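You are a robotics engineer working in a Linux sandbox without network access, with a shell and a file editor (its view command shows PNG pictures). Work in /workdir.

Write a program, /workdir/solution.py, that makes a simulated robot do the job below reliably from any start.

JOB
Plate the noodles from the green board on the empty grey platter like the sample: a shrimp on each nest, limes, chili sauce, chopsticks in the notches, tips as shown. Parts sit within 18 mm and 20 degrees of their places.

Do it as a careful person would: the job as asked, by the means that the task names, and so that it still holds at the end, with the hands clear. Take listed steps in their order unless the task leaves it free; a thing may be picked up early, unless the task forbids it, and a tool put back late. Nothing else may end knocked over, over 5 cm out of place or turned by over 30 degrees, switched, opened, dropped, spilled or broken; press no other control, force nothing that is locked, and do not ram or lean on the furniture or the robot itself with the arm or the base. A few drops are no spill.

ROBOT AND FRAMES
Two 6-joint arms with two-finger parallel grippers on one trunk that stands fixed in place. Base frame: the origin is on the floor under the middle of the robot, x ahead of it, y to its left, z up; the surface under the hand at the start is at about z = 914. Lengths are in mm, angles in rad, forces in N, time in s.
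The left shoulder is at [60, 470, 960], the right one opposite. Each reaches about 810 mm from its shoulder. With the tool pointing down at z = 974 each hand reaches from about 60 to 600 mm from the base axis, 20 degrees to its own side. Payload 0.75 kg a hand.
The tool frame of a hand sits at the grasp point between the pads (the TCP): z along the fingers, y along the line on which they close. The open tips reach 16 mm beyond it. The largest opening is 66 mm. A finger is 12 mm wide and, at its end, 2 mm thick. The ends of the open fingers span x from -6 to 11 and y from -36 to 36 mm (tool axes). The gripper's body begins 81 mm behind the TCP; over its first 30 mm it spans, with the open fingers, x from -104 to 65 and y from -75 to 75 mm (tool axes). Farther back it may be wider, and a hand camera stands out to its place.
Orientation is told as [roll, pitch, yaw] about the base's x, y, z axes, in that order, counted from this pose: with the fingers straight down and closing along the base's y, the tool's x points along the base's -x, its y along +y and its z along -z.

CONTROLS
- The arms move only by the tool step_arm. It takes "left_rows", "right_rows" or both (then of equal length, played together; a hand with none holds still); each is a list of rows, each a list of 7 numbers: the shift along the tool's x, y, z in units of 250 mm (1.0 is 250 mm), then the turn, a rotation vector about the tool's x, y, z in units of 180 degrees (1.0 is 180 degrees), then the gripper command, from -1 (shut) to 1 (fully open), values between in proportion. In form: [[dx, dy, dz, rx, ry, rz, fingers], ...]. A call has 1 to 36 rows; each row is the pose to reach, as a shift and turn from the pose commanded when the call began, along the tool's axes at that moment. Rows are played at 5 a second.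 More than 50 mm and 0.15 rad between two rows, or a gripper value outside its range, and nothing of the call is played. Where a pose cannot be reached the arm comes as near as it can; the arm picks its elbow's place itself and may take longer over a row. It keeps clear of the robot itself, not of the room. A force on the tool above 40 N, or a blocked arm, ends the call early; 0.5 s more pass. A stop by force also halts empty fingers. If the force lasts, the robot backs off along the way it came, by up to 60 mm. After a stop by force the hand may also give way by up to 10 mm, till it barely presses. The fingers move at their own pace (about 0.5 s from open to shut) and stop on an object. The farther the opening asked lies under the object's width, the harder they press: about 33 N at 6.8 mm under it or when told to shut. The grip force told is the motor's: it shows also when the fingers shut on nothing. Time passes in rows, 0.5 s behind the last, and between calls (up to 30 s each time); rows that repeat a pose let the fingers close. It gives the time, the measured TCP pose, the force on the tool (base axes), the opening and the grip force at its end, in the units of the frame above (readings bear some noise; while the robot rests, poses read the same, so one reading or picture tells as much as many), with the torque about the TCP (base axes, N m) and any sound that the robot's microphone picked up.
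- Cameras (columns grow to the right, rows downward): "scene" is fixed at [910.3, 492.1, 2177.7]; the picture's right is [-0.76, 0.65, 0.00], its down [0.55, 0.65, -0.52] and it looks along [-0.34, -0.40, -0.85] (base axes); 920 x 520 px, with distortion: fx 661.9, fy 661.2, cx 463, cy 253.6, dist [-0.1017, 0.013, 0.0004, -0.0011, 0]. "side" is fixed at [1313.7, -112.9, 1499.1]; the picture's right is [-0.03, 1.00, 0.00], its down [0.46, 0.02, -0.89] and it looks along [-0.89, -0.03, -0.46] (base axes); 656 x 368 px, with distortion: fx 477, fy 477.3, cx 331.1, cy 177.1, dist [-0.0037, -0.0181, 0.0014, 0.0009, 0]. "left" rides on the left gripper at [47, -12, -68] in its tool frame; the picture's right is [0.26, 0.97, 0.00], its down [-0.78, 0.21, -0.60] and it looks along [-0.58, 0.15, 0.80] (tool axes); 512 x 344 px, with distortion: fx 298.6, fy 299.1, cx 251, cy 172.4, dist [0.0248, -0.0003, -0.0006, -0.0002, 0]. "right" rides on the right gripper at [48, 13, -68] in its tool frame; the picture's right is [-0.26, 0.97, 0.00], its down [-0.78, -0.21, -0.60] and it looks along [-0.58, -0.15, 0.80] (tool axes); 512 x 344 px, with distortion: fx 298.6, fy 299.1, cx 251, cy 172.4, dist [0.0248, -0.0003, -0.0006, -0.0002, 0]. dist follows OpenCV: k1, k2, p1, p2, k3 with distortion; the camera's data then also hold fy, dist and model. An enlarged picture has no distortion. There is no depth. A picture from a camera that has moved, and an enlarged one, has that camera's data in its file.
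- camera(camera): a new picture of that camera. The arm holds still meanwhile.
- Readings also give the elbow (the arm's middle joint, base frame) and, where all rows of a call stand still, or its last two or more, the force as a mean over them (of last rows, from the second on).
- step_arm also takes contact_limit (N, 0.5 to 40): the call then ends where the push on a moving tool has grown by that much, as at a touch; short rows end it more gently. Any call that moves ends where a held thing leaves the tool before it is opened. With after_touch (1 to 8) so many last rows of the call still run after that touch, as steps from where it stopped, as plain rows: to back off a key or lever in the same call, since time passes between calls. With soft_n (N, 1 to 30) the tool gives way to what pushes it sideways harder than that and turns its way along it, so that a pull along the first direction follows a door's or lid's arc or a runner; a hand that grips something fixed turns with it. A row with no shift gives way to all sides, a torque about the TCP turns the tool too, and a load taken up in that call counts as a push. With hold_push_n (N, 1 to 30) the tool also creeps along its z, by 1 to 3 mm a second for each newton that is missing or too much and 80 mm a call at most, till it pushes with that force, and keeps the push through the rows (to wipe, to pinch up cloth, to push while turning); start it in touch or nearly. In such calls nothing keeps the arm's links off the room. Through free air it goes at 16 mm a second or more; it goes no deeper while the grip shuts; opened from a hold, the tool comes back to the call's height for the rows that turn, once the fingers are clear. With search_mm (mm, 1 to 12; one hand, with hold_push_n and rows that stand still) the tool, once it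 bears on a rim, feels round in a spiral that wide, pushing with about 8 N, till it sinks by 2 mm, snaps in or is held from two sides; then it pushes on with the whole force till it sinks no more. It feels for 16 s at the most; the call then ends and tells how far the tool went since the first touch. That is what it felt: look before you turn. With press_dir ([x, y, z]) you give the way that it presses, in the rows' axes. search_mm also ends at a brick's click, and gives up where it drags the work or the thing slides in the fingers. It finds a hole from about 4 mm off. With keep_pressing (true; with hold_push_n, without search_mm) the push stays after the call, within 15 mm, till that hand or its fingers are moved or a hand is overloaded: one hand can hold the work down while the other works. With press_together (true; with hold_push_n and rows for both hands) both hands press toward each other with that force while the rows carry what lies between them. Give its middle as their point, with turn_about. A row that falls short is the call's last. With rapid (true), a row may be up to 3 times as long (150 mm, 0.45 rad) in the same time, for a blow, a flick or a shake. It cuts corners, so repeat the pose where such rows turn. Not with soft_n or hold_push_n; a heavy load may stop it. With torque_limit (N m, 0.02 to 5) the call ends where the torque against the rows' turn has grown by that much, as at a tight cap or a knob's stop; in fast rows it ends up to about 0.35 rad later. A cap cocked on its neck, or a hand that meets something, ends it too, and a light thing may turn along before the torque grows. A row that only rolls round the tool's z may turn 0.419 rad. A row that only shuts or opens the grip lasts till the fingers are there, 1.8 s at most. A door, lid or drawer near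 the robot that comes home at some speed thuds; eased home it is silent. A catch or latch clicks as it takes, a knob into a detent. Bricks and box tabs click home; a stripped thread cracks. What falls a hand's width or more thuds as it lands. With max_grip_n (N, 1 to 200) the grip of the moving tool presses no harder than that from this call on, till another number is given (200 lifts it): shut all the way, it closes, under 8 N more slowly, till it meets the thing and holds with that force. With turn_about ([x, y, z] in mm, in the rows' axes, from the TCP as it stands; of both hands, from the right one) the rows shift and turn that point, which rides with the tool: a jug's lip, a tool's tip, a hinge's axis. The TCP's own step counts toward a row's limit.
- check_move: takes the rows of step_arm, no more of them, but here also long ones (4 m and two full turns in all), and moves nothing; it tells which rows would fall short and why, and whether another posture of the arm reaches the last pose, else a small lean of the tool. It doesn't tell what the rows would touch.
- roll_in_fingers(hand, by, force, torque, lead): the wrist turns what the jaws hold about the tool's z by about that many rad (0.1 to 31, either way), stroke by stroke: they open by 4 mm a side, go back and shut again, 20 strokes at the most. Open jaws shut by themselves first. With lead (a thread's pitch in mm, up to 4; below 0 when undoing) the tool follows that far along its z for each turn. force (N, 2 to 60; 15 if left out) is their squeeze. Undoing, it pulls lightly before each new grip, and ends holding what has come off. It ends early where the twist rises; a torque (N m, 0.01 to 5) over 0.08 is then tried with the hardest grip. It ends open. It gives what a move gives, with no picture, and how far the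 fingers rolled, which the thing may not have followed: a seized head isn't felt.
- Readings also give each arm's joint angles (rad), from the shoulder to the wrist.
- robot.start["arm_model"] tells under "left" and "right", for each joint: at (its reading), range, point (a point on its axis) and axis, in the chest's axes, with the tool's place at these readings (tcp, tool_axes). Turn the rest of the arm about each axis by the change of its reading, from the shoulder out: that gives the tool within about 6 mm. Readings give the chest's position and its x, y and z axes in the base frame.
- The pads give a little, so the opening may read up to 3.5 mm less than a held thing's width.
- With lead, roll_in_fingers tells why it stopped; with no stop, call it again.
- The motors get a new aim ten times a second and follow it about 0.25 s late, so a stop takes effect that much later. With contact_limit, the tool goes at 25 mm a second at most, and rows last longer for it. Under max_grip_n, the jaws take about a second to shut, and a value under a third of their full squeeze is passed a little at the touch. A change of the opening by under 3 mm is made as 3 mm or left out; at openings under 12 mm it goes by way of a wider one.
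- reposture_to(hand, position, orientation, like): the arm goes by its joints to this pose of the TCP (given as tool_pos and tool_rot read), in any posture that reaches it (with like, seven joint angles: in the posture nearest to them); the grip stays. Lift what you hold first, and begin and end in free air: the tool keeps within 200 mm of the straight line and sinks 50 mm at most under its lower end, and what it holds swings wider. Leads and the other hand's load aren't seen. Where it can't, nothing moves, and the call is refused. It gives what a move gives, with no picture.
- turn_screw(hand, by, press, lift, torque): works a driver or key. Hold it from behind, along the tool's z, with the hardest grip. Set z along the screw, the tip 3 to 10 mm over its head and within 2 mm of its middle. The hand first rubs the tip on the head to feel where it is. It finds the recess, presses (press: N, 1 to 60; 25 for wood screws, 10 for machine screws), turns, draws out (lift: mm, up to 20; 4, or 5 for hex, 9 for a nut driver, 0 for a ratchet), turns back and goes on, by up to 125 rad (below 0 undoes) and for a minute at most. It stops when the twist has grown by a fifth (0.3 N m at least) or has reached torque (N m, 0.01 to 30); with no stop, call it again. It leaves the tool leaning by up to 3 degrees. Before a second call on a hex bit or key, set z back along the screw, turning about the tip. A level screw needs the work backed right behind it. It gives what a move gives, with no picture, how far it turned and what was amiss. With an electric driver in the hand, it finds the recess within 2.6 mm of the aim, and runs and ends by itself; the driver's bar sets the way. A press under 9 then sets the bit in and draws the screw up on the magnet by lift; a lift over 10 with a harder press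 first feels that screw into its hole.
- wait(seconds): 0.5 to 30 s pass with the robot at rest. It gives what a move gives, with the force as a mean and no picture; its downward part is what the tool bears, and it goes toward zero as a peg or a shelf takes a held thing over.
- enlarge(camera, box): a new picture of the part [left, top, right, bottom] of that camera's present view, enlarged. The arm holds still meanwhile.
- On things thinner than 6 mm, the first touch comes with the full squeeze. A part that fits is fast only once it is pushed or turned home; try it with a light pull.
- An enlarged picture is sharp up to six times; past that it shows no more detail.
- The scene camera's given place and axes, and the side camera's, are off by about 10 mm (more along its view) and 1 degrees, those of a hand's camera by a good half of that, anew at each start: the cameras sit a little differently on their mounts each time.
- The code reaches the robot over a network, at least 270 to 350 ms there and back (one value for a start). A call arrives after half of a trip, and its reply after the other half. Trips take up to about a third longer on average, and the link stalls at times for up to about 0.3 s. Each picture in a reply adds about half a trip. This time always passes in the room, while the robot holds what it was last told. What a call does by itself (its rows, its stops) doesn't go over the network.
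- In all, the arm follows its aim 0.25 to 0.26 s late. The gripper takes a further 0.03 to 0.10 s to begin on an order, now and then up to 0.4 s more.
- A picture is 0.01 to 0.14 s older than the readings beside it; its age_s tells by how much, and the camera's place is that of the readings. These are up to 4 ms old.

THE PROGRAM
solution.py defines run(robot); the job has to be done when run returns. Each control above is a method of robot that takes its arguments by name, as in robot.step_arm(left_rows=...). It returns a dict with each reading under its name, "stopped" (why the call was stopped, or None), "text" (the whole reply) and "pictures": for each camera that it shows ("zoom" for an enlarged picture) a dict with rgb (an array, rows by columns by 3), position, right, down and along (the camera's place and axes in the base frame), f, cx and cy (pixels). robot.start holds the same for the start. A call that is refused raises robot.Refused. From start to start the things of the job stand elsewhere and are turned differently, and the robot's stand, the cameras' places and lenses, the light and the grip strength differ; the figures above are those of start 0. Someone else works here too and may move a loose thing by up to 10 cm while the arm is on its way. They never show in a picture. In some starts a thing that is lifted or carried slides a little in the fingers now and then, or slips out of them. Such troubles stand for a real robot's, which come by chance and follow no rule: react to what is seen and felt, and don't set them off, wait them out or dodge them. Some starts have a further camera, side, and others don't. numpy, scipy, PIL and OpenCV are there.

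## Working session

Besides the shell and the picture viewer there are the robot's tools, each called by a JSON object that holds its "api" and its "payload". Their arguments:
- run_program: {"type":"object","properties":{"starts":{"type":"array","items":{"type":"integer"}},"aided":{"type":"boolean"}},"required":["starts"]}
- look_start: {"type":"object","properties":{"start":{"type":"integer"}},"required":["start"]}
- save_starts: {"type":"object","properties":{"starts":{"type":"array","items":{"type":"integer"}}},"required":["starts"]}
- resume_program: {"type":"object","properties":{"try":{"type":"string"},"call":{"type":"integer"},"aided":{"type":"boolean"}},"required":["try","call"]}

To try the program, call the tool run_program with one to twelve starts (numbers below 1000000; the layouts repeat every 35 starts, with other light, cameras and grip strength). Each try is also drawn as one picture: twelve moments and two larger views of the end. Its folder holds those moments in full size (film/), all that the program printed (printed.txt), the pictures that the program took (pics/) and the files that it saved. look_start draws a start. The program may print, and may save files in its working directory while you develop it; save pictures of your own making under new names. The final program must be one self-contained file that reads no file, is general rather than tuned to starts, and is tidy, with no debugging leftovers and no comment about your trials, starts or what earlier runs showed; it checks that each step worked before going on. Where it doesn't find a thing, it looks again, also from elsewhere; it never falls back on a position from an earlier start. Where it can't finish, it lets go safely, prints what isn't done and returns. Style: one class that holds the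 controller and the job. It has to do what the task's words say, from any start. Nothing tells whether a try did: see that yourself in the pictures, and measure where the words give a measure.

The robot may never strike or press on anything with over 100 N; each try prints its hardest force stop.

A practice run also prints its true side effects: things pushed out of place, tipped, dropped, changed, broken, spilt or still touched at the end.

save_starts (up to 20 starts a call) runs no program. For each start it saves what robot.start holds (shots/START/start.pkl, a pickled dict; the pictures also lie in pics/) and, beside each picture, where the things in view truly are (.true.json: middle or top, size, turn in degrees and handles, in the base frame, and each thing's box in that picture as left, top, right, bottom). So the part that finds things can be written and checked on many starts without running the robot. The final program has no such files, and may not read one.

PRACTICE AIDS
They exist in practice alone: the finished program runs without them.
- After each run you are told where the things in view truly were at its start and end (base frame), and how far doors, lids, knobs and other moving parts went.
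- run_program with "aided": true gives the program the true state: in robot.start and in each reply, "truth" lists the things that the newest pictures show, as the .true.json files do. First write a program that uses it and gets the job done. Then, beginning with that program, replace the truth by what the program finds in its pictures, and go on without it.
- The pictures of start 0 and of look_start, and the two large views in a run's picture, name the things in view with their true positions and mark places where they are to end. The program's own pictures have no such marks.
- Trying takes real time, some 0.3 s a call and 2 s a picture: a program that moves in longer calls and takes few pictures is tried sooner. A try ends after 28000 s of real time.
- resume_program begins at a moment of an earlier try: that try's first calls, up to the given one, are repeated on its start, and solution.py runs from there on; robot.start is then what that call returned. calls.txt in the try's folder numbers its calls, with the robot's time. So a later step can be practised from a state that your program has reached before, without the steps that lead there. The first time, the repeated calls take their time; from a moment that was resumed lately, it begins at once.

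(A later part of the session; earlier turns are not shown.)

```bash
cd /workdir; cat src/a_base.py src/a_grip.py
```

```text
"""Plate noodle nests, shrimps, limes, chili sauce and chopsticks like the sample.

The outlines of the platter, the board and the fingers calibrate the cameras and the arms. Then the
program repeats one round until every place is filled: survey the counter, plan a grip for the next
part, check the part with the hand's camera, carry it over (by way of a free spot where one grip or
one arm does not do) and look at the result. Lengths are in mm and angles in rad.
"""
from itertools import product
from types import SimpleNamespace as Record

import cv2
import numpy as np
from scipy.linalg import null_space
from scipy.spatial import ConvexHull
from scipy.spatial.transform import Rotation

# ------------------------------------------------------------------------------------------ geometry
# Poses are 4 x 4 matrices. These helpers also take stacks of them.

X, Y, Z = np.eye(3)
DOWN = np.diag([-1.0, 1.0, -1.0])


def turn(vector):
    vector = np.asarray(vector, float)
    return Rotation.from_rotvec(vector.reshape(-1, 3)).as_matrix().reshape(*vector.shape, 3)


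def about(axis, angle):
    return turn(np.multiply.outer(angle, axis))


def pose(rotation=np.eye(3), position=np.zeros(3)):
    result = np.zeros(np.broadcast_shapes(np.shape(rotation)[:-2], np.shape(position)[:-1]) + (4, 4))
    result[..., :3, :3], result[..., :3, 3], result[..., 3, 3] = rotation, position, 1
    return result


def inverse(frame):
    back = frame[..., :3, :3].swapaxes(-1, -2)
    return pose(back, -(back @ frame[..., :3, 3:])[..., 0])


def transform(frame, points):
    return points @ frame[..., :3, :3].swapaxes(-1, -2) + frame[..., None, :3, 3]


def twist(step):
    """The pose that six numbers give: a shift and a rotation vector."""
    return pose(turn(step[..., 3:]), step[..., :3])


def difference(start, end):
    """The twist that leads from one pose to another, in the axes of the first."""
    change = inverse(start) @ end
    vectors = Rotation.from_matrix(change[..., :3, :3].reshape(-1, 3, 3)).as_rotvec()
    return np.concatenate([change[..., :3, 3], vectors.reshape(*change.shape[:-2], 3)], -1)


def shifted(frame, shift):
    return pose(frame[..., :3, :3], frame[..., :3, 3] + shift)


def heading(frame):
    return np.arctan2(frame[..., 1, 0] - frame[..., 0, 1], frame[..., 0, 0] + frame[..., 1, 1])


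def lean(frame):
    return np.arccos(np.clip(frame[..., 2, 2], -1, 1))


def wrapped(angle):
    return (angle + np.pi) % (2 * np.pi) - np.pi


def grid(*axes):
    return np.stack(np.meshgrid(*axes, indexing='ij'), -1).reshape(-1, len(axes)).astype(float)


def unit(vectors):
    return vectors / np.linalg.norm(vectors, axis=-1, keepdims=True)


def lookup(image, pixels, mode=cv2.INTER_LINEAR):
    """The image's values at an array of (column, row) pairs."""
    flat = np.atleast_2d(pixels.reshape(-1, *pixels.shape[-2:])).astype(np.float32)
    values = cv2.remap(image, flat, None, mode, borderMode=cv2.BORDER_REPLICATE)
    return values.reshape(pixels.shape[:-1] + image.shape[2:])


# ------------------------------------------------------------------------------------------ the arms

SIDE = {'left': -1, 'right': 1}
UPPER_ARM, FOREARM, HAND = np.array([60.0, 0.0, 300.0]), 300.0, 199.7
JOINT_RANGE = np.array([[-2.0, -1.7, 0.46, -2.0, 0.2, -2.9], [2.0, 1.15, 3.0, 2.0, 2.1, 2.9]])  # for grips
JOINT_STOPS = np.array([[-3.0, -1.78, 0.3, -3.0, 0.1, -3.02], [3.0, 1.2, 3.08, 3.0, 2.17, 3.02]])  # for the way there
STRETCH = 601.0  # farthest that the wrist is taken from the shoulder
JOINT_SCATTER = np.radians([0.08, 0.13, 0.22, 0.09, 0.2, 0.14])  # of the places at which the joints come to rest
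MIDDLE = pose(position=np.array([400, 0, 950]))  # errors of the commanded pose are twists about this point
AIM_SPREAD, AIM_DRIFT = (np.diag(np.repeat(deviations, 3) ** 2) for deviations in ((7, 0.02), (0.4, 1e-4)))


def shoulder(hand):
    return np.array([60.0, -470.0 * SIDE[hand], 960.0])


def tool_of(hand, joints):
    """Forward kinematics. All joints turn about +z or +y here, on both arms."""
    frame = pose(position=shoulder(hand))
    links = (0 * Z, 0 * Z, UPPER_ARM, FOREARM * Z, 0 * Z, 0 * Z)
    for k, (axis, link) in enumerate(zip((Z, Y, Y, Z, Y, Z), links)):
        frame = frame @ pose(about(axis, joints[..., k]), link)
    return frame @ pose(position=HAND * Z)


def wrist_of(hand, tool):
    return tool[..., :3, 3] - HAND * tool[..., :3, 2] - shoulder(hand)


def joints_of(hand, tool):
    """Inverse kinematics, elbow up."""
    wrist, upper = wrist_of(hand, tool), np.linalg.norm(UPPER_ARM)
    span = np.clip(np.linalg.norm(wrist, axis=-1), 20, upper + FOREARM - 0.01)
    bearing = np.arctan2(wrist[..., 1], wrist[..., 0])
    rise = np.arctan2(wrist[..., 2], np.hypot(wrist[..., 0], wrist[..., 1]))
    rise = rise + np.arccos((upper ** 2 + span ** 2 - FOREARM ** 2) / (2 * upper * span))
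    bend = np.arccos((span ** 2 - upper ** 2 - FOREARM ** 2) / (2 * upper * FOREARM))
    lift, pitch = np.arctan2(UPPER_ARM[2], UPPER_ARM[0]) - rise, np.pi / 2 - rise + bend
    rest = about(Y, -pitch) @ about(Z, -bearing) @ tool[..., :3, :3]
    return np.stack([bearing, lift, pitch - lift, np.arctan2(rest[..., 1, 2], rest[..., 0, 2]), lean(rest),
                     np.arctan2(rest[..., 2, 1], -rest[..., 2, 0])], -1)


def slack(hand, joints):
    """How far each joint sags under the arm's weight, and how far friction holds it off that place."""
    out = np.hypot(*wrist_of(hand, tool_of(hand, joints))[:2]) / 1000 - 0.5
    return (np.radians([0, 1.25 + 2.52 * out, 0.48, 0, 0.06, 0]),
            np.radians([0.14, max(0.83 + 1.81 * out, 0.2), 0.35, 0.11, 0.15, 0.15]))


def in_rows(hand, start, end):
    """The way between two sets of joint angles, in steps that are short enough for a row."""
    for count in range(1, 200):
        joints = np.linspace(start, end, count + 1)
        steps = difference(tool_of(hand, joints[:-1]), tool_of(hand, joints[1:]))
        if (np.linalg.norm(steps.reshape(-1, 2, 3), axis=2) < (47, 0.14)).all():
            break
    return joints[1:]


# ------------------------------------------------------------------------------------------ shapes


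def solid(pieces, spacing, part=lambda points, normals: np.zeros(len(points), int)):
    """A shape made of convex pieces, with evenly spread points on its surface, each in a part of it."""
    hulls, rng, samples = [ConvexHull(piece) for piece in pieces], np.random.default_rng(0), []
    for hull in hulls:
        corners = hull.points[hull.simplices]
        areas = np.linalg.norm(np.cross(corners[:, 1] - corners[:, 0], corners[:, 2] - corners[:, 0]), axis=1)
        faces = rng.choice(len(areas), int(20 * hull.area / spacing ** 2) + 1, p=areas / areas.sum())
        points = np.einsum('nk,nkd->nd', rng.dirichlet(np.ones(3), len(faces)), corners[faces])
        depth = np.min([(points @ other.equations[:, :3].T + other.equations[:, 3]).max(1) for other in hulls], 0)
        samples.append(np.c_[points, hull.equations[faces, :3]][depth > -0.1])
    samples = np.vstack(samples)
    cells = np.c_[np.round(samples[:, :3] / spacing), np.round(samples[:, 3:] * 0.75)]
    _, cell, counts = np.unique(cells, axis=0, return_inverse=True, return_counts=True)
    means = np.stack([np.bincount(cell.ravel(), column) for column in samples.T], 1) / counts[:, None]
    points, normals = means[counts > 2, :3], unit(means[counts > 2, 3:])
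    corners = np.vstack([hull.points[hull.vertices] for hull in hulls])
    corners = corners[np.unique(np.round(corners / spacing * 1.5), axis=0, return_index=True)[1]]
    return Record(pieces=pieces, planes=[hull.equations for hull in hulls], points=points, normals=normals,
                  areas=counts[counts > 2] * spacing ** 2 / 20, parts=part(points, normals),
                  skin=np.vstack([points, corners]))


def lathe(radii, heights):
    angles = np.linspace(0, 2 * np.pi, 28, endpoint=False)
    return np.vstack([np.c_[r * np.cos(angles), r * np.sin(angles), 0 * angles + z] for r, z in zip(radii, heights)])


def ball(x, y, z, radius):
    return lathe(radius * np.sin(np.linspace(0.2, 2.94, 8)), radius * np.cos(np.linspace(0.2, 2.94, 8)))[::2] + (x, y, z)


def lime_shape():
    """A 60 degree wedge that lies on a cut face, with its edge along x and its skin toward +y."""
    along, across = grid(np.linspace(0, np.pi, 17), np.linspace(0, np.pi / 3, 6)).T
    points = np.c_[27 * np.cos(along), 24.4 * np.sin(along) * np.cos(across), 24.4 * np.sin(along) * np.sin(across)]
    return solid([points - (0, 12.3, 10.4)], 3.5, lambda points, normals: (normals[:, 1] > 0.05).astype(int))


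def shrimp_shape():
    """A curl that is open toward -y, with its head at +x."""
    joints = [ball(*row) for row in ((15.5, 2.3, 1, 8), (9.6, 8.8, 1, 8.8), (1.3, 12, 1, 8.7), (-8.7, 9.8, 0.8, 7.7),
                                     (-14.2, 3.3, 0.5, 7.2), (-16, -4, 0.5, 5.5), (-14.2, -12.4, 0.5, 3.8))]
    tail = np.vstack([ball(-12.7, -14, 0.7, 4.7), ball(-11.4, -19.6, 0.7, 3.3), ball(-6.4, -12.2, 1, 2.4)])
    return solid([np.vstack(pair) for pair in zip(joints, joints[1:])] + [tail], 3.5,
                 lambda points, normals: (points[:, 1] < -11).astype(int))


def stick_shape():
    """A square chopstick along y, with its bare tip at +y."""
    lengths = np.linspace(-110, 110, 23)
    halves = np.interp(lengths, (-110, 60, 110), (4.1, 3.3, 2.4))
    return solid([np.vstack([grid((-h, h), (y,), (-h, h)) for y, h in zip(lengths, halves)])], 4,
                 lambda points, normals: (points[:, 1] > 60).astype(int))


def board_shape():
    rounding = ball(0, 0, 0, 3.5)
    return solid([np.vstack([rounding + corner for corner in grid((-167, 167), (-121.7, 121.7), (3.5, 6.5))])], 40)


COUNTER = 914.0
FINGER = np.vstack([grid((-2.1, 7.8), (0, 1.8), (16,)), grid((-25, 24), (6.3,), (-48,)), grid((-13, 20.6), (29.8,), (-48,))])
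FINGERS = {side: solid([FINGER * (1, side, 1)], 5) for side in (1, -1)}
TRAYS = {'platter': solid([grid((-160.2, 160.2), (-85, 85), (16.8, 17))], 40), 'board': board_shape()}
TRAY_SIZE = {'platter': (320, 170), 'board': (340, 250)}
PLATTER_FLOOR, PLATTER_RIM, BOARD_TOP, NOTCHES = 6.0, 18.0, 10.0, (108.0, 134.0)

# Each kind of part: its number, its shape about its middle, half its height, whether it is round, and for
# each part of its surface how well each colour speaks for it.
KINDS = {
    'nest': Record(count=3, half=15, round=True, looks=[{'nest': 1, 'shrimp': 0.35, 'flesh': 0.3}],
                   shape=solid([lathe((24.3, 27.9, 28.7, 28.3, 26, 23.9), (-15, -11, -4, 4, 11, 15))], 5)),
    'shrimp': Record(count=3, half=7, round=False, shape=shrimp_shape(),
                     looks=[{'shrimp': 1, 'red': 0.5, 'nest': 0.15}, {'red': 2, 'shrimp': 0.2}]),
    'lime': Record(count=2, half=10.4, round=False, shape=lime_shape(),
                   looks=[{'flesh': 1, 'skin': 0.5}, {'skin': 1, 'flesh': 0.55}]),
    'dish': Record(count=1, half=11, round=True, looks=[{'blue': 1, 'red': 0.3}, {'red': 1, 'blue': 0.8}],
                   shape=solid([lathe((20.6, 24.8, 25.6, 26.5), (-11, -8, -1, 11))], 5,
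                               lambda points, normals: (normals[:, 2] > 0.9).astype(int))),
    'stick': Record(count=2, half=4, round=False, shape=stick_shape(),
                    looks=[{'red': 1, 'shrimp': 0.2}, {'shrimp': 0.9, 'nest': 0.7, 'counter': 0.4}]),
}
for _name, _kind in KINDS.items():
    _spin = 0.001 if _kind.round else 1
    _kind.play = np.array([5, 5, 0, 0.05, 0, 0.04] if _name == 'stick' else [5, 5, 0, 0.25, 0.25, 0.3 * _spin])
    _kind.doubt = np.array([2, 3, 2, 0.025, 0.005, 0.025] if _name == 'stick' else [2, 2, 2, 0.09, 0.09, 0.09 * _spin])

# ------------------------------------------------------------------------------------------ pictures

# A pixel's features are log(R/G), log(G/B) and log(G), all relative to the counter's, and the log of its
# texture. Each colour is a sum of Gaussians: weight, means, deviations, correlation of the first two.
COLOURS = (
    ('counter', 2.28, (0.00, 0.00, 0.00, -4.46), (0.013, 0.026, 0.10, 0.32), 0.56),
    ('counter', 0.69, (-0.01, -0.05, -0.01, -3.91), (0.035, 0.076, 0.21, 0.72), 0.91),
    ('counter', 0.80, (0.07, 0.05, -0.35, -4.10), (0.060, 0.080, 0.35, 0.50), 0.60),
    ('board', 1.97, (-0.40, -0.16, -0.54, -3.86), (0.031, 0.031, 0.16, 0.47), 0.00),
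    ('board', 0.30, (-0.38, -0.14, -0.90, -3.50), (0.070, 0.060, 0.30, 0.70), 0.00),
    ('platter', 1.43, (-0.19, -0.38, -0.20, -4.31), (0.011, 0.021, 0.14, 0.35), 0.31),
    ('platter', 0.57, (-0.18, -0.36, -0.49, -3.33), (0.020, 0.044, 0.27, 0.70), 0.71),
    ('robot', 0.99, (-0.08, -0.21, -1.52, -3.36), (0.047, 0.082, 0.27, 0.62), 0.75),
    ('nest', 0.72, (0.02, 0.31, -0.07, -2.59), (0.038, 0.136, 0.19, 0.52), 0.70),
    ('nest', 0.27, (0.00, 0.33, -0.35, -1.75), (0.100, 0.200, 0.31, 0.47), 0.50),
    ('shrimp', 0.53, (0.07, 0.12, 0.05, -2.14), (0.053, 0.073, 0.17, 0.52), 0.70),
    ('shrimp', 0.46, (0.18, 0.20, -0.46, -1.45), (0.120, 0.137, 0.32, 0.42), 0.71),
    ('skin', 0.50, (-0.57, 0.72, -0.36, -2.38), (0.071, 0.190, 0.23, 0.66), -0.37),
    ('flesh', 0.50, (-0.27, 0.29, -0.03, -2.69), (0.064, 0.179, 0.22, 0.94), -0.07),
    ('blue', 0.22, (-0.31, -0.48, -0.50, -1.17), (0.096, 0.090, 0.27, 0.47), 0.39),
    ('blue', 0.28, (-0.57, -0.48, -0.73, -2.49), (0.156, 0.062, 0.21, 0.80), 0.49),
    ('red', 0.71, (0.50, -0.11, -0.68, -1.46), (0.185, 0.166, 0.29, 0.76), 0.41),
    ('red', 0.29, (0.81, -0.15, -1.41, -0.88), (0.163, 0.089, 0.36, 0.59), 0.34),
    ('red', 0.12, (0.18, -0.32, -0.15, -3.20), (0.130, 0.045, 0.35, 1.00), 0.40),
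)
SURFACES = {'counter': (0, 0, 0), 'board': (-0.40, -0.16, -0.52), 'platter': (-0.19, -0.38, -0.22)}
NEUTRAL = 0.4  # evidence that speaks neither for a part nor against it


def rays_of(view, pixels):
    return np.concatenate([(pixels - view.centre) / view.f, np.ones_like(pixels[..., :1])], -1)


def project(view, points):
    """Pixels of points that are given in the camera's frame."""
    return points[..., :2] / np.maximum(points[..., 2:], 1e-3) * view.f + view.centre


def white_balance(features, white):
    """The counter's colour: the offset that best explains these pixels as counter, board or platter."""
    offsets = features[:, None, :3] - np.array(list(SURFACES.values()))
    for width in (0.12, 0.08, 0.05, 0.04, 0.03, 0.03):
        weights = np.exp(-0.5 * (((offsets - white) / (width, width, 0.3)) ** 2).sum(-1))
        white = (np.einsum('nk,nkc->c', weights, offsets) + 5 * white) / (weights.sum() + 5)
    return white


def develop(picture, white):
    """A picture without distortion, with its features and the chance of each colour at each pixel."""
    rgb, f, centre = picture['rgb'], picture['f'], np.array([picture['cx'], picture['cy']])
    height, width = rgb.shape[:2]
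    lens, ideal = ([[f, 0, centre[0]], [0, fy, centre[1]], [0, 0, 1]] for fy in (picture.get('fy', f), f))
    source = cv2.initUndistortRectifyMap(np.array(lens), np.array(picture.get('dist', [0.0] * 5)), None,
< truncated lines 294-337 >
...], piece - eye
        flat = rays @ null_space([axis]) / np.maximum(rays @ axis, 1e-3)[:, None]
        corners = piece[cv2.convexHull(flat.astype(np.float32), returnPoints=False)[:, 0]]
        sides = np.roll(corners, -1, 0) - corners
        across = np.cross(sides, unit(corners + sides / 2 - eye))
        ends = np.append(0, np.cumsum(np.linalg.norm(across, axis=1)))
        side, share = np.divmod(np.interp(np.arange(spacing / 2, ends[-1], spacing), ends, np.arange(len(ends))), 1)
        side = side.astype(int)
        points.append(corners[side] + share[:, None] * sides[side])
        normals.append(across[side] * np.sign((across[side] * (points[-1] - piece.mean(0))).sum(1))[:, None])
    points, normals = np.vstack(points), unit(np.vstack(normals) @ placed[:2, :3].T)
    seen = transform(placed, points)
    if len(shape.pieces) > 1:
        hidden = hidden | silhouette(view, shape, placed)
    covered = lookup(hidden.view(np.uint8), project(view, seen) + 2 * normals, cv2.INTER_NEAREST)
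    keep = (seen[:, 2] > 10) & (covered == 0)
    return points[keep], normals[keep]


def find_edges(view, evidence, pixels, normals, reach, band):
    """Along each normal, the offset to the colour step where the evidence ends, and how clear that is (0 to 1)."""
    offsets = np.arange(-reach - band - 2, reach + band + 3)
    lines, at = pixels[:, None] + offsets[:, None] * normals[:, None], np.arange(band + 2, len(offsets) - band - 2)
    colour, sums = lookup(view.colour, lines), np.cumsum(lookup(evidence, lines), 1)
    step = np.linalg.norm(colour[:, at + 1] + colour[:, at + 2] - colour[:, at - 1] - colour[:, at - 2], axis=2) / 2
    ending = (sums[:, at - 2] - sums[:, at - 2 - band] - sums[:, at + 1 + band] + sums[:, at + 1]) / band
    peak = np.pad((step[:, 1:-1] >= step[:, :-2]) & (step[:, 1:-1] > step[:, 2:]), ((0, 0), (1, 1)))
    peak &= lookup(view.hidden.view(np.uint8), lines[:, at], cv2.INTER_NEAREST) == 0
    clear = peak * np.minimum(step / 0.15, 1) * np.clip(1.5 * ending, 0.1, 1)
    best = ((clear + 0.2 * peak * step) * np.exp(-(offsets[at] / reach) ** 2)).argmax(1).clip(1, len(at) - 2)
    before, top, after = (step[np.arange(len(best)), best + k] for k in (-1, 0, 1))
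    fine = np.clip(0.5 * (before - after) / np.minimum(before - 2 * top + after, -1e-6), -1, 1)
    return offsets[at][best] + fine, clear[np.arange(len(best)), best]


def fit_outlines(sights, mean, spread, reaches):
    """Update a Gaussian estimate so that shapes lie on their outlines in pictures. Gives its new mean and covariance.

    A sight has a view, a shape, its evidence picture, a mask of what hides it, a spacing, and place: the shape's
    pose in the camera's frame for a state. It gets share: how much of its outline was found (nan if none is in view).
    """
    state, prior = mean.copy(), np.linalg.inv(spread)
    slopes = [difference(sight.place(mean), sight.place(mean + 1e-5 * np.eye(len(mean)))) / 1e-5 for sight in sights]
    for reach in reaches:
        information, pull = prior.copy(), prior @ (mean - state)
        for sight, slope in zip(sights, slopes):
            view, placed, sight.share = sight.view, sight.place(state), np.nan
            points, normals = outline(view, sight.shape, placed, sight.hidden, sight.spacing)
            if len(points) < 8:
                continue
            seen = transform(placed, points)
            scale = view.f / seen[:, 2]
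            pixel_reach = int(np.clip(reach * np.median(scale), 3, 90))
            offsets, clear = find_edges(view, sight.evidence, project(view, seen), normals, pixel_reach,
                                        int(np.clip(2 * np.median(scale), 2, 6)))
            push = np.c_[normals, -(normals * seen[:, :2]).sum(1) / seen[:, 2]] @ placed[:3, :3] * scale[:, None]
            jacobian = np.c_[push, np.cross(points, push)] @ slope.T
            noise = max(pixel_reach / 3, 0.9)
            weights = clear / (1 + (offsets / noise) ** 2)
            sight.share = np.mean(weights > 0.25)
            sight.debug = points, normals, offsets / scale, clear
            weights = weights / noise ** 2 / max(3, len(points) / 25)
            information += jacobian.T @ (weights[:, None] * jacobian)
            pull += jacobian.T @ (weights * offsets)
        state += np.linalg.solve(information, pull)
    return state, np.linalg.inv(information)


def evidence_for(view, kind, hidden):
    """One picture for each part of the kind's surface."""
    layers = np.dstack([sum(gain * view.chance[name] for name, gain in look.items()) for look in KINDS[kind].looks])
    layers[hidden] = NEUTRAL
    return layers


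def agreement(view, kind, evidence, placed):
    """For poses in the camera's frame: the area (square pixels) that speaks for the part, and its whole area."""
    shape = KINDS[kind].shape
    seen = transform(placed.astype(np.float32), shape.points.astype(np.float32))
    facing = -np.einsum('...d,...d', seen, shape.normals @ placed[..., :3, :3].swapaxes(-1, -2))
    areas = np.maximum(facing, 0) * shape.areas * view.f ** 2 / np.maximum(seen[..., 2], 50) ** 3
    found = lookup(evidence, project(view, seen))[..., np.arange(len(shape.parts)), shape.parts]
    return (areas * (found - NEUTRAL)).sum(-1), areas.sum(-1)


def climb(judge, starts, spread, rounds, rng):
    """Random search from each start. judge gives corrected poses and their values."""
    best, top = judge(starts)
    for k in range(rounds):
        steps = rng.normal(size=(len(best), 40, 6)) * rng.uniform(0, 1.4, (len(best), 40, 6)) * spread * 0.78 ** k
        tried, values = judge(pose(best[:, None, :3, :3] @ turn(steps[..., 3:]), best[:, None, :3, 3] + steps[..., :3]))
        rows, winners = np.arange(len(best)), values.argmax(1)
        better = values[rows, winners] > top
        best[better], top[better] = tried[rows, winners][better], values[rows, winners][better]
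    return best[top.argmax()], top.max()


# ------------------------------------------------------------------------------------------ the counter from above

MAP_ORIGIN, MAP_SIZE = np.array([200.0, -480.0]), (600, 1180)  # one pixel is one mm
COUNTER_DEPTH = 425.0  # from the front edge to the stove
SURROUNDINGS = 120.0  # height allowed for the sample, the stove and what else stands round the work


def relief(name):
    """Heights of a tray over the counter, in a picture about its middle with two pixels to the mm."""
    u, v = np.meshgrid(np.arange(-360, 361) / 2, np.arange(-270, 271) / 2)
    length, width = TRAY_SIZE[name]
    if name == 'board':
        rests = (np.abs(np.abs(u + 40) - 65) < 6) & (np.abs(v + 73) < 37)
        heights = np.where(rests, BOARD_TOP + 14, BOARD_TOP)
    else:
        notch = np.clip(PLATTER_RIM + 2 * (np.abs(u[..., None] - NOTCHES).min(-1) - 6.5), PLATTER_RIM - 4, PLATTER_RIM)
        heights = np.where((np.abs(u) < length / 2 - 6) & (np.abs(v) < width / 2 - 6), PLATTER_FLOOR, notch)
    return np.where((np.abs(u) <= length / 2) & (np.abs(v) <= width / 2), heights, 0).astype(np.float32)


RELIEFS = {name: relief(name) for name in TRAYS}


def height_at(heights, points):
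    return lookup(heights, points[..., :2] - MAP_ORIGIN, cv2.INTER_NEAREST)


def lowered(shape, poses, heights):
    """The poses moved up or down until the shape just touches the ground."""
    points = transform(poses, shape.skin)
    return shifted(poses, (height_at(heights, points) - points[..., 2]).max(-1)[..., None] * Z)


def levelled(shape, frame, heights):
    """The pose in which a shape lies level on the ground, at this place and heading."""
    return lowered(shape, pose(about(Z, heading(frame)), frame[:3, 3]), heights)


def with_things(heights, things, margin=0):
    """The height map with these things standing on it, each wider by a margin."""
    pieces = [transform(thing.pose, piece) for thing in things for piece in KINDS[thing.kind].shape.pieces]
    tops = np.zeros_like(heights)
    for points in sorted(pieces, key=lambda points: points[:, 2].max()):
        hull, top = cv2.convexHull(np.round(points[:, :2] - MAP_ORIGIN).astype(np.int32)), float(points[:, 2].max())
        cv2.polylines(cv2.fillConvexPoly(tops, hull, top), [hull], True, top, max(2 * margin, 1))
    return np.maximum(heights, tops)


def grown(heights, margin):
    """The height map with all that stands out made wider by a margin."""
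    square = cv2.dilate(heights, np.ones((margin // 2 * 2 + 1,) * 2, np.uint8))
    return cv2.dilate(square, cv2.getStructuringElement(cv2.MORPH_CROSS, (3, 3)), iterations=margin - margin // 2)


def from_above(view, image, height, step):
    """A picture laid on the map at a height (one number, or a map with that step)."""
    spots = grid(np.arange(0, MAP_SIZE[1], step), np.arange(0, MAP_SIZE[0], step))[:, ::-1] + MAP_ORIGIN
    spots = spots.reshape(-1, len(range(0, MAP_SIZE[0], step)), 2)
    points = np.dstack([spots, np.broadcast_to(height, spots.shape[:2])])
    return lookup(image, project(view, transform(inverse(view.pose), points))), spots


# ------------------------------------------------------------------------------------------ grips and places

OPEN, TIP = 66.0, np.array([2.85, 0.0, 16.0])
FLOOR_GAP = 1.2  # the fingers as modelled touch a surface from this far


def finger_points():
    """Points on the finger on the +y side, with y counted from the face of its tip."""
    sections = []
    for back in (0, 3, 6, 10, 14, 19, 25, 32, 40, 50, 64, 78):
        low, high, inner, outer = (np.interp(back, (0, 64), ends) for ends in ((-2.1, -25), (7.8, 25), (0, 6.3), (1.8, 30)))
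        sections.append(grid(np.linspace(low, high, 3), (inner, outer), (16 - back,)))
    return np.vstack(sections)


FINGER_POINTS = finger_points()
BODY_POINTS = np.vstack([grid((-25, 0, 25), np.linspace(-75, 75, 9), (-76, -100)), grid((45, 65), (-27, -9, 9, 27), (-76, -105)),
                         grid(np.linspace(-120, -40, 5), (-22, 0, 22), (-97, -140))])


def fingers_at(tools, openings, points=FINGER_POINTS):
    """The points of both fingers for stacks of tool poses and openings."""
    aside = tools[..., None, :3, 1] * np.asarray(openings)[..., None, None] / 2
    return np.concatenate([transform(tools, points * (1, side, 1)) + side * aside for side in (1, -1)], -2)


def grip_table(kind, *groups):
    """The ways to hold a part, as tool poses in its frame, from groups of sites, tilts and variants.

    A site is the point between the pads, the bearing of the closing line from y, the width there and a cost. The
    tool tilts about the closing line. A variant is how far the tips reach past the site, how high they stay over
    the part's underside at least, how far the closing line sways from level, and a cost. Angles are in degrees.
    The variants of one grip make a family.
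    """
    families = [(*site, flip, tilt, variants) for sites, tilts, variants in groups
                for site, flip, tilt in product(sites, (0, 180), tilts)]
    rows = np.array([(*family[:-1], *variant, k) for k, family in enumerate(families) for variant in family[-1]])
    bearing, width, site_cost, flip, tilt, depth, least, sway, variant_cost, family = rows[:, 3:].T
    axes = about(Z, np.radians(bearing)) @ about(X, np.radians(sway)) @ about(Y, np.radians(tilt))
    tools = pose(axes @ DOWN @ about(Z, np.radians(flip)), rows[:, :3]) @ pose(position=np.outer(depth, Z) - TIP)
    shape, openings = KINDS[kind].shape, np.minimum(width + 12, OPEN)
    height = fingers_at(tools, openings)[..., 2].min(1) - shape.skin[:, 2].min()
    tools = shifted(tools, np.outer(np.maximum(least - height, 0), Z))
    points = fingers_at(tools, openings, FINGER_POINTS[:42])
    gaps = np.min([(points @ planes[:, :3].T + planes[:, 3]).max(-1) for planes in shape.planes], (0, 2))
    table = dict(tools=tools, widths=width, openings=openings, costs=site_cost + variant_cost, families=family,
                 heights=np.maximum(height, least))
    return Record(**{name: column[gaps > 1.5] for name, column in table.items()})


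def leeway(kind, yaws=(0,), rolls=(0,), drops=(0,)):
    """How far from its resting pose a part may be let go: turned about its z, rolled about its y, and raised."""
    yaw, roll, drop = grid(yaws, rolls, drops).T
    skin, turns = KINDS[kind].shape.skin, pose(about(Z, np.radians(yaw)) @ about(Y, np.radians(roll)))
    rise = skin[:, 2].min() - transform(turns, skin)[..., 2].min(-1)
    costs = (0 if KINDS[kind].round else yaw / 9) ** 2 + (roll / (25 if kind == 'stick' else 12)) ** 2 + drop / 5
    return Record(poses=shifted(turns, np.outer(rise + drop, Z)), costs=costs)


TILTS = np.arange(-48, 49, 8)
GRIPS = {
    'nest': grip_table('nest', ([(0, 0, -2, 0, 57, 0)], TILTS, [(7, 3, 0, 0), (3, 3, 0, 0.6)])),
    'dish': grip_table('dish', ([(0, 0, 1, 0, 51.5, 0)], TILTS, [(7, 3, 0, 0), (3, 3, 0, 0.6)])),
    # A slippery wedge holds only at its very bottom. On level ground the tips have to touch the ground: across
    # it, with the finger at its skin a little lower, or from end to end. Where it overhangs they go under it.
    'lime': grip_table(
        'lime',
        *(([(np.interp(tilt, (-10, 0, 8, 16, 24), (8.5, 8, 4, 1, -0.5)), 1, -15, 0, 21.5, max(tilt - 16, 0) / 14)], [tilt],
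           [(0, 1.3, -8, 0)]) for tilt in TILTS),
        ([(0, -1, -15, 90, 52, 0.2)], TILTS[TILTS <= 0], [(0, 1.3, 0, 0)]),
        ([(0, -1.5, -15, 90, 52, 1)], [8], [(0, 1.3, 0, 0)]),
        ([(0, -9, -15, 90, 52, 1)], TILTS[TILTS >= 32], [(0, 1.3, 0, 0)]),
        ([(x, 0, -20, 0, 23, 0.2 + abs(x) / 30) for x in (-11, -6, 0, 6, 11)] + [(0, -3, -20, 90, 52, 0.4)], TILTS,
         [(0, -4, 0, 0), (0, -2.5, 0, 0.6)])),
    'shrimp': grip_table('shrimp', ([(1, 2.8, 1, 88, 44, 0), (1, -0.6, 1, 101, 44, 0.1), (3.5, 6, 1, 73, 41, 0.5),
                                     (-1.7, 3.2, 1, 117, 43, 0.3)], TILTS,
                                    [(7, 2, 0, 0), (7, 3.5, 0, 1), (7, 1.3, -4, 1.5), (7, 1.3, 4, 1.5)])),
    'stick': grip_table('stick', ([(0, y, 0, 90, 7.4, cost) for y, cost in ((-10, 0), (-35, 0.5), (15, 0.5), (-55, 1.5))],
                                  TILTS, [(5, -9, 0, 0), (2, -9, 0, 0.2), (2, 1.3, 0, 0.5)])),
}
GRIP_FORCE = {'nest': 4, 'shrimp': 4.5, 'lime': 12, 'dish': 12, 'stick': 25}
AS_IT_LIES = {name: leeway(name, range(-180, 180, 12) if kind.round else (0,)) for name, kind in KINDS.items()}
FOR_A_WHILE = {**AS_IT_LIES, 'lime': leeway('lime', drops=(0, 5.5))}
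LEEWAY = {**AS_IT_LIES, 'shrimp': leeway('shrimp', (-7, 0, 7), (-22, -11, 0, 11, 22)),
          'lime': leeway('lime', (-7, 0, 7), drops=(0, 5.5)), 'stick': leeway('stick', rolls=range(-30, 31, 10))}

# The sample, in the platter's frame (x toward the notches), in the order of the task: kind, x, y and turn in degrees.
SAMPLE = (*(('nest', x, 35.5, 0) for x in (31, -42.5, -116)), *(('shrimp', x, 36.5, 20) for x in (31, -42.5, -116)),
          ('lime', -40.5, -42, 0), ('lime', -112.5, -42, 0), ('dish', 40, -41, 0), *(('stick', x, -3.5, 0) for x in NOTCHES))
```

```bash
cd /workdir; sed -n 288,340p src/a_base.py
```

```text
def develop(picture, white):
    """A picture without distortion, with its features and the chance of each colour at each pixel."""
    rgb, f, centre = picture['rgb'], picture['f'], np.array([picture['cx'], picture['cy']])
    height, width = rgb.shape[:2]
    lens, ideal = ([[f, 0, centre[0]], [0, fy, centre[1]], [0, 0, 1]] for fy in (picture.get('fy', f), f))
    source = cv2.initUndistortRectifyMap(np.array(lens), np.array(picture.get('dist', [0.0] * 5)), None,
                                         np.array(ideal), (width, height), cv2.CV_32FC2)[0]
    axes = Rotation.from_matrix(np.array([picture[name] for name in ('right', 'down', 'along')]).T).as_matrix()
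    view = Record(f=f, centre=centre, told=pose(axes, picture['position']),
                  hidden=((source < 2) | (source > (width - 3, height - 3))).any(-1))
    logs = np.log(cv2.GaussianBlur(lookup(rgb.astype(np.float32), source), (0, 0), 0.9) + 6)
    colour = np.dstack([logs[..., 0] - logs[..., 1], logs[..., 1] - logs[..., 2], logs[..., 1]])
    rays = rays_of(view, np.indices((width, height)).T.astype(np.float32)) @ axes.T
    depth = (view.told[2, 3] - COUNTER - 10) / np.maximum(-rays[..., 2], 0.1)
    spots = view.told[:2, 3] + rays[::8, ::8, :2] * depth[::8, ::8, None]
    view.white = white_balance(colour[::8, ::8][(np.abs(spots - (450, 150)) < (170, 650)).all(-1)], white)
    colour -= view.white.astype(np.float32)
    slope = sum(gain * cv2.Sobel(colour[..., k], -1, d, 1 - d, scale=1 / 8) ** 2
                for k, gain in ((0, 9), (2, 1)) for d in (0, 1))
    texture = np.log(cv2.medianBlur(np.sqrt(slope), 5) * np.sqrt(f / depth).astype(np.float32) + 0.004)
    channels, view.chance = [*cv2.split(colour), texture], {}
    for name, weight, means, deviations, link in COLOURS:
        a, b, light, rough = ((channel - m) / d for channel, m, d in zip(channels, means, deviations))
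        distance = (a - link * b) ** 2 / (1 - link ** 2) + b * b + light * light + rough * rough
        peak = float(weight / np.prod(deviations) / np.sqrt(1 - link ** 2))
        view.chance[name] = view.chance.get(name, 0) + peak * np.exp(-0.5 * np.minimum(distance, 80))
    total = sum(view.chance.values()) + 0.003
    view.chance = {name: density / total for name, density in view.chance.items()}
    view.colour, view.black = colour * np.array([1, 1, 0.5], np.float32), logs.max(-1) < 3
    return view


def silhouette(view, shape, placed, margin=0):
    """The pixels that a shape covers; placed is its pose in the camera's frame."""
    mask = np.zeros(view.hidden.shape, np.uint8)
    for piece in shape.pieces:
        points = transform(placed, piece)
        if (points[:, 2] > 8).sum() > 2:
            hull = cv2.convexHull(np.round(8 * project(view, points[points[:, 2] > 8])).astype(np.int32))
            cv2.fillConvexPoly(mask, hull, 1, shift=3)
            if margin:
                cv2.polylines(mask, [hull], True, 1, 2 * margin, shift=3)
    return mask > 0


def outline(view, shape, placed, hidden, spacing):
    """Points along the visible outline of a shape, in its own frame, and their outward normals in the picture."""
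    eye, points, normals = inverse(placed)[:3, 3], [], []
    for piece, planes in zip(shape.pieces, shape.planes):
        axis, rays = -planes[np.argmax(planes @ np.append(eye, 1)), :3], piece - eye
        flat = rays @ null_space([axis]) / np.maximum(rays @ axis, 1e-3)[:, None]
        corners = piece[cv2.convexHull(flat.astype(np.float32), returnPoints=False)[:, 0]]
        sides = np.roll(corners, -1, 0) - corners
```

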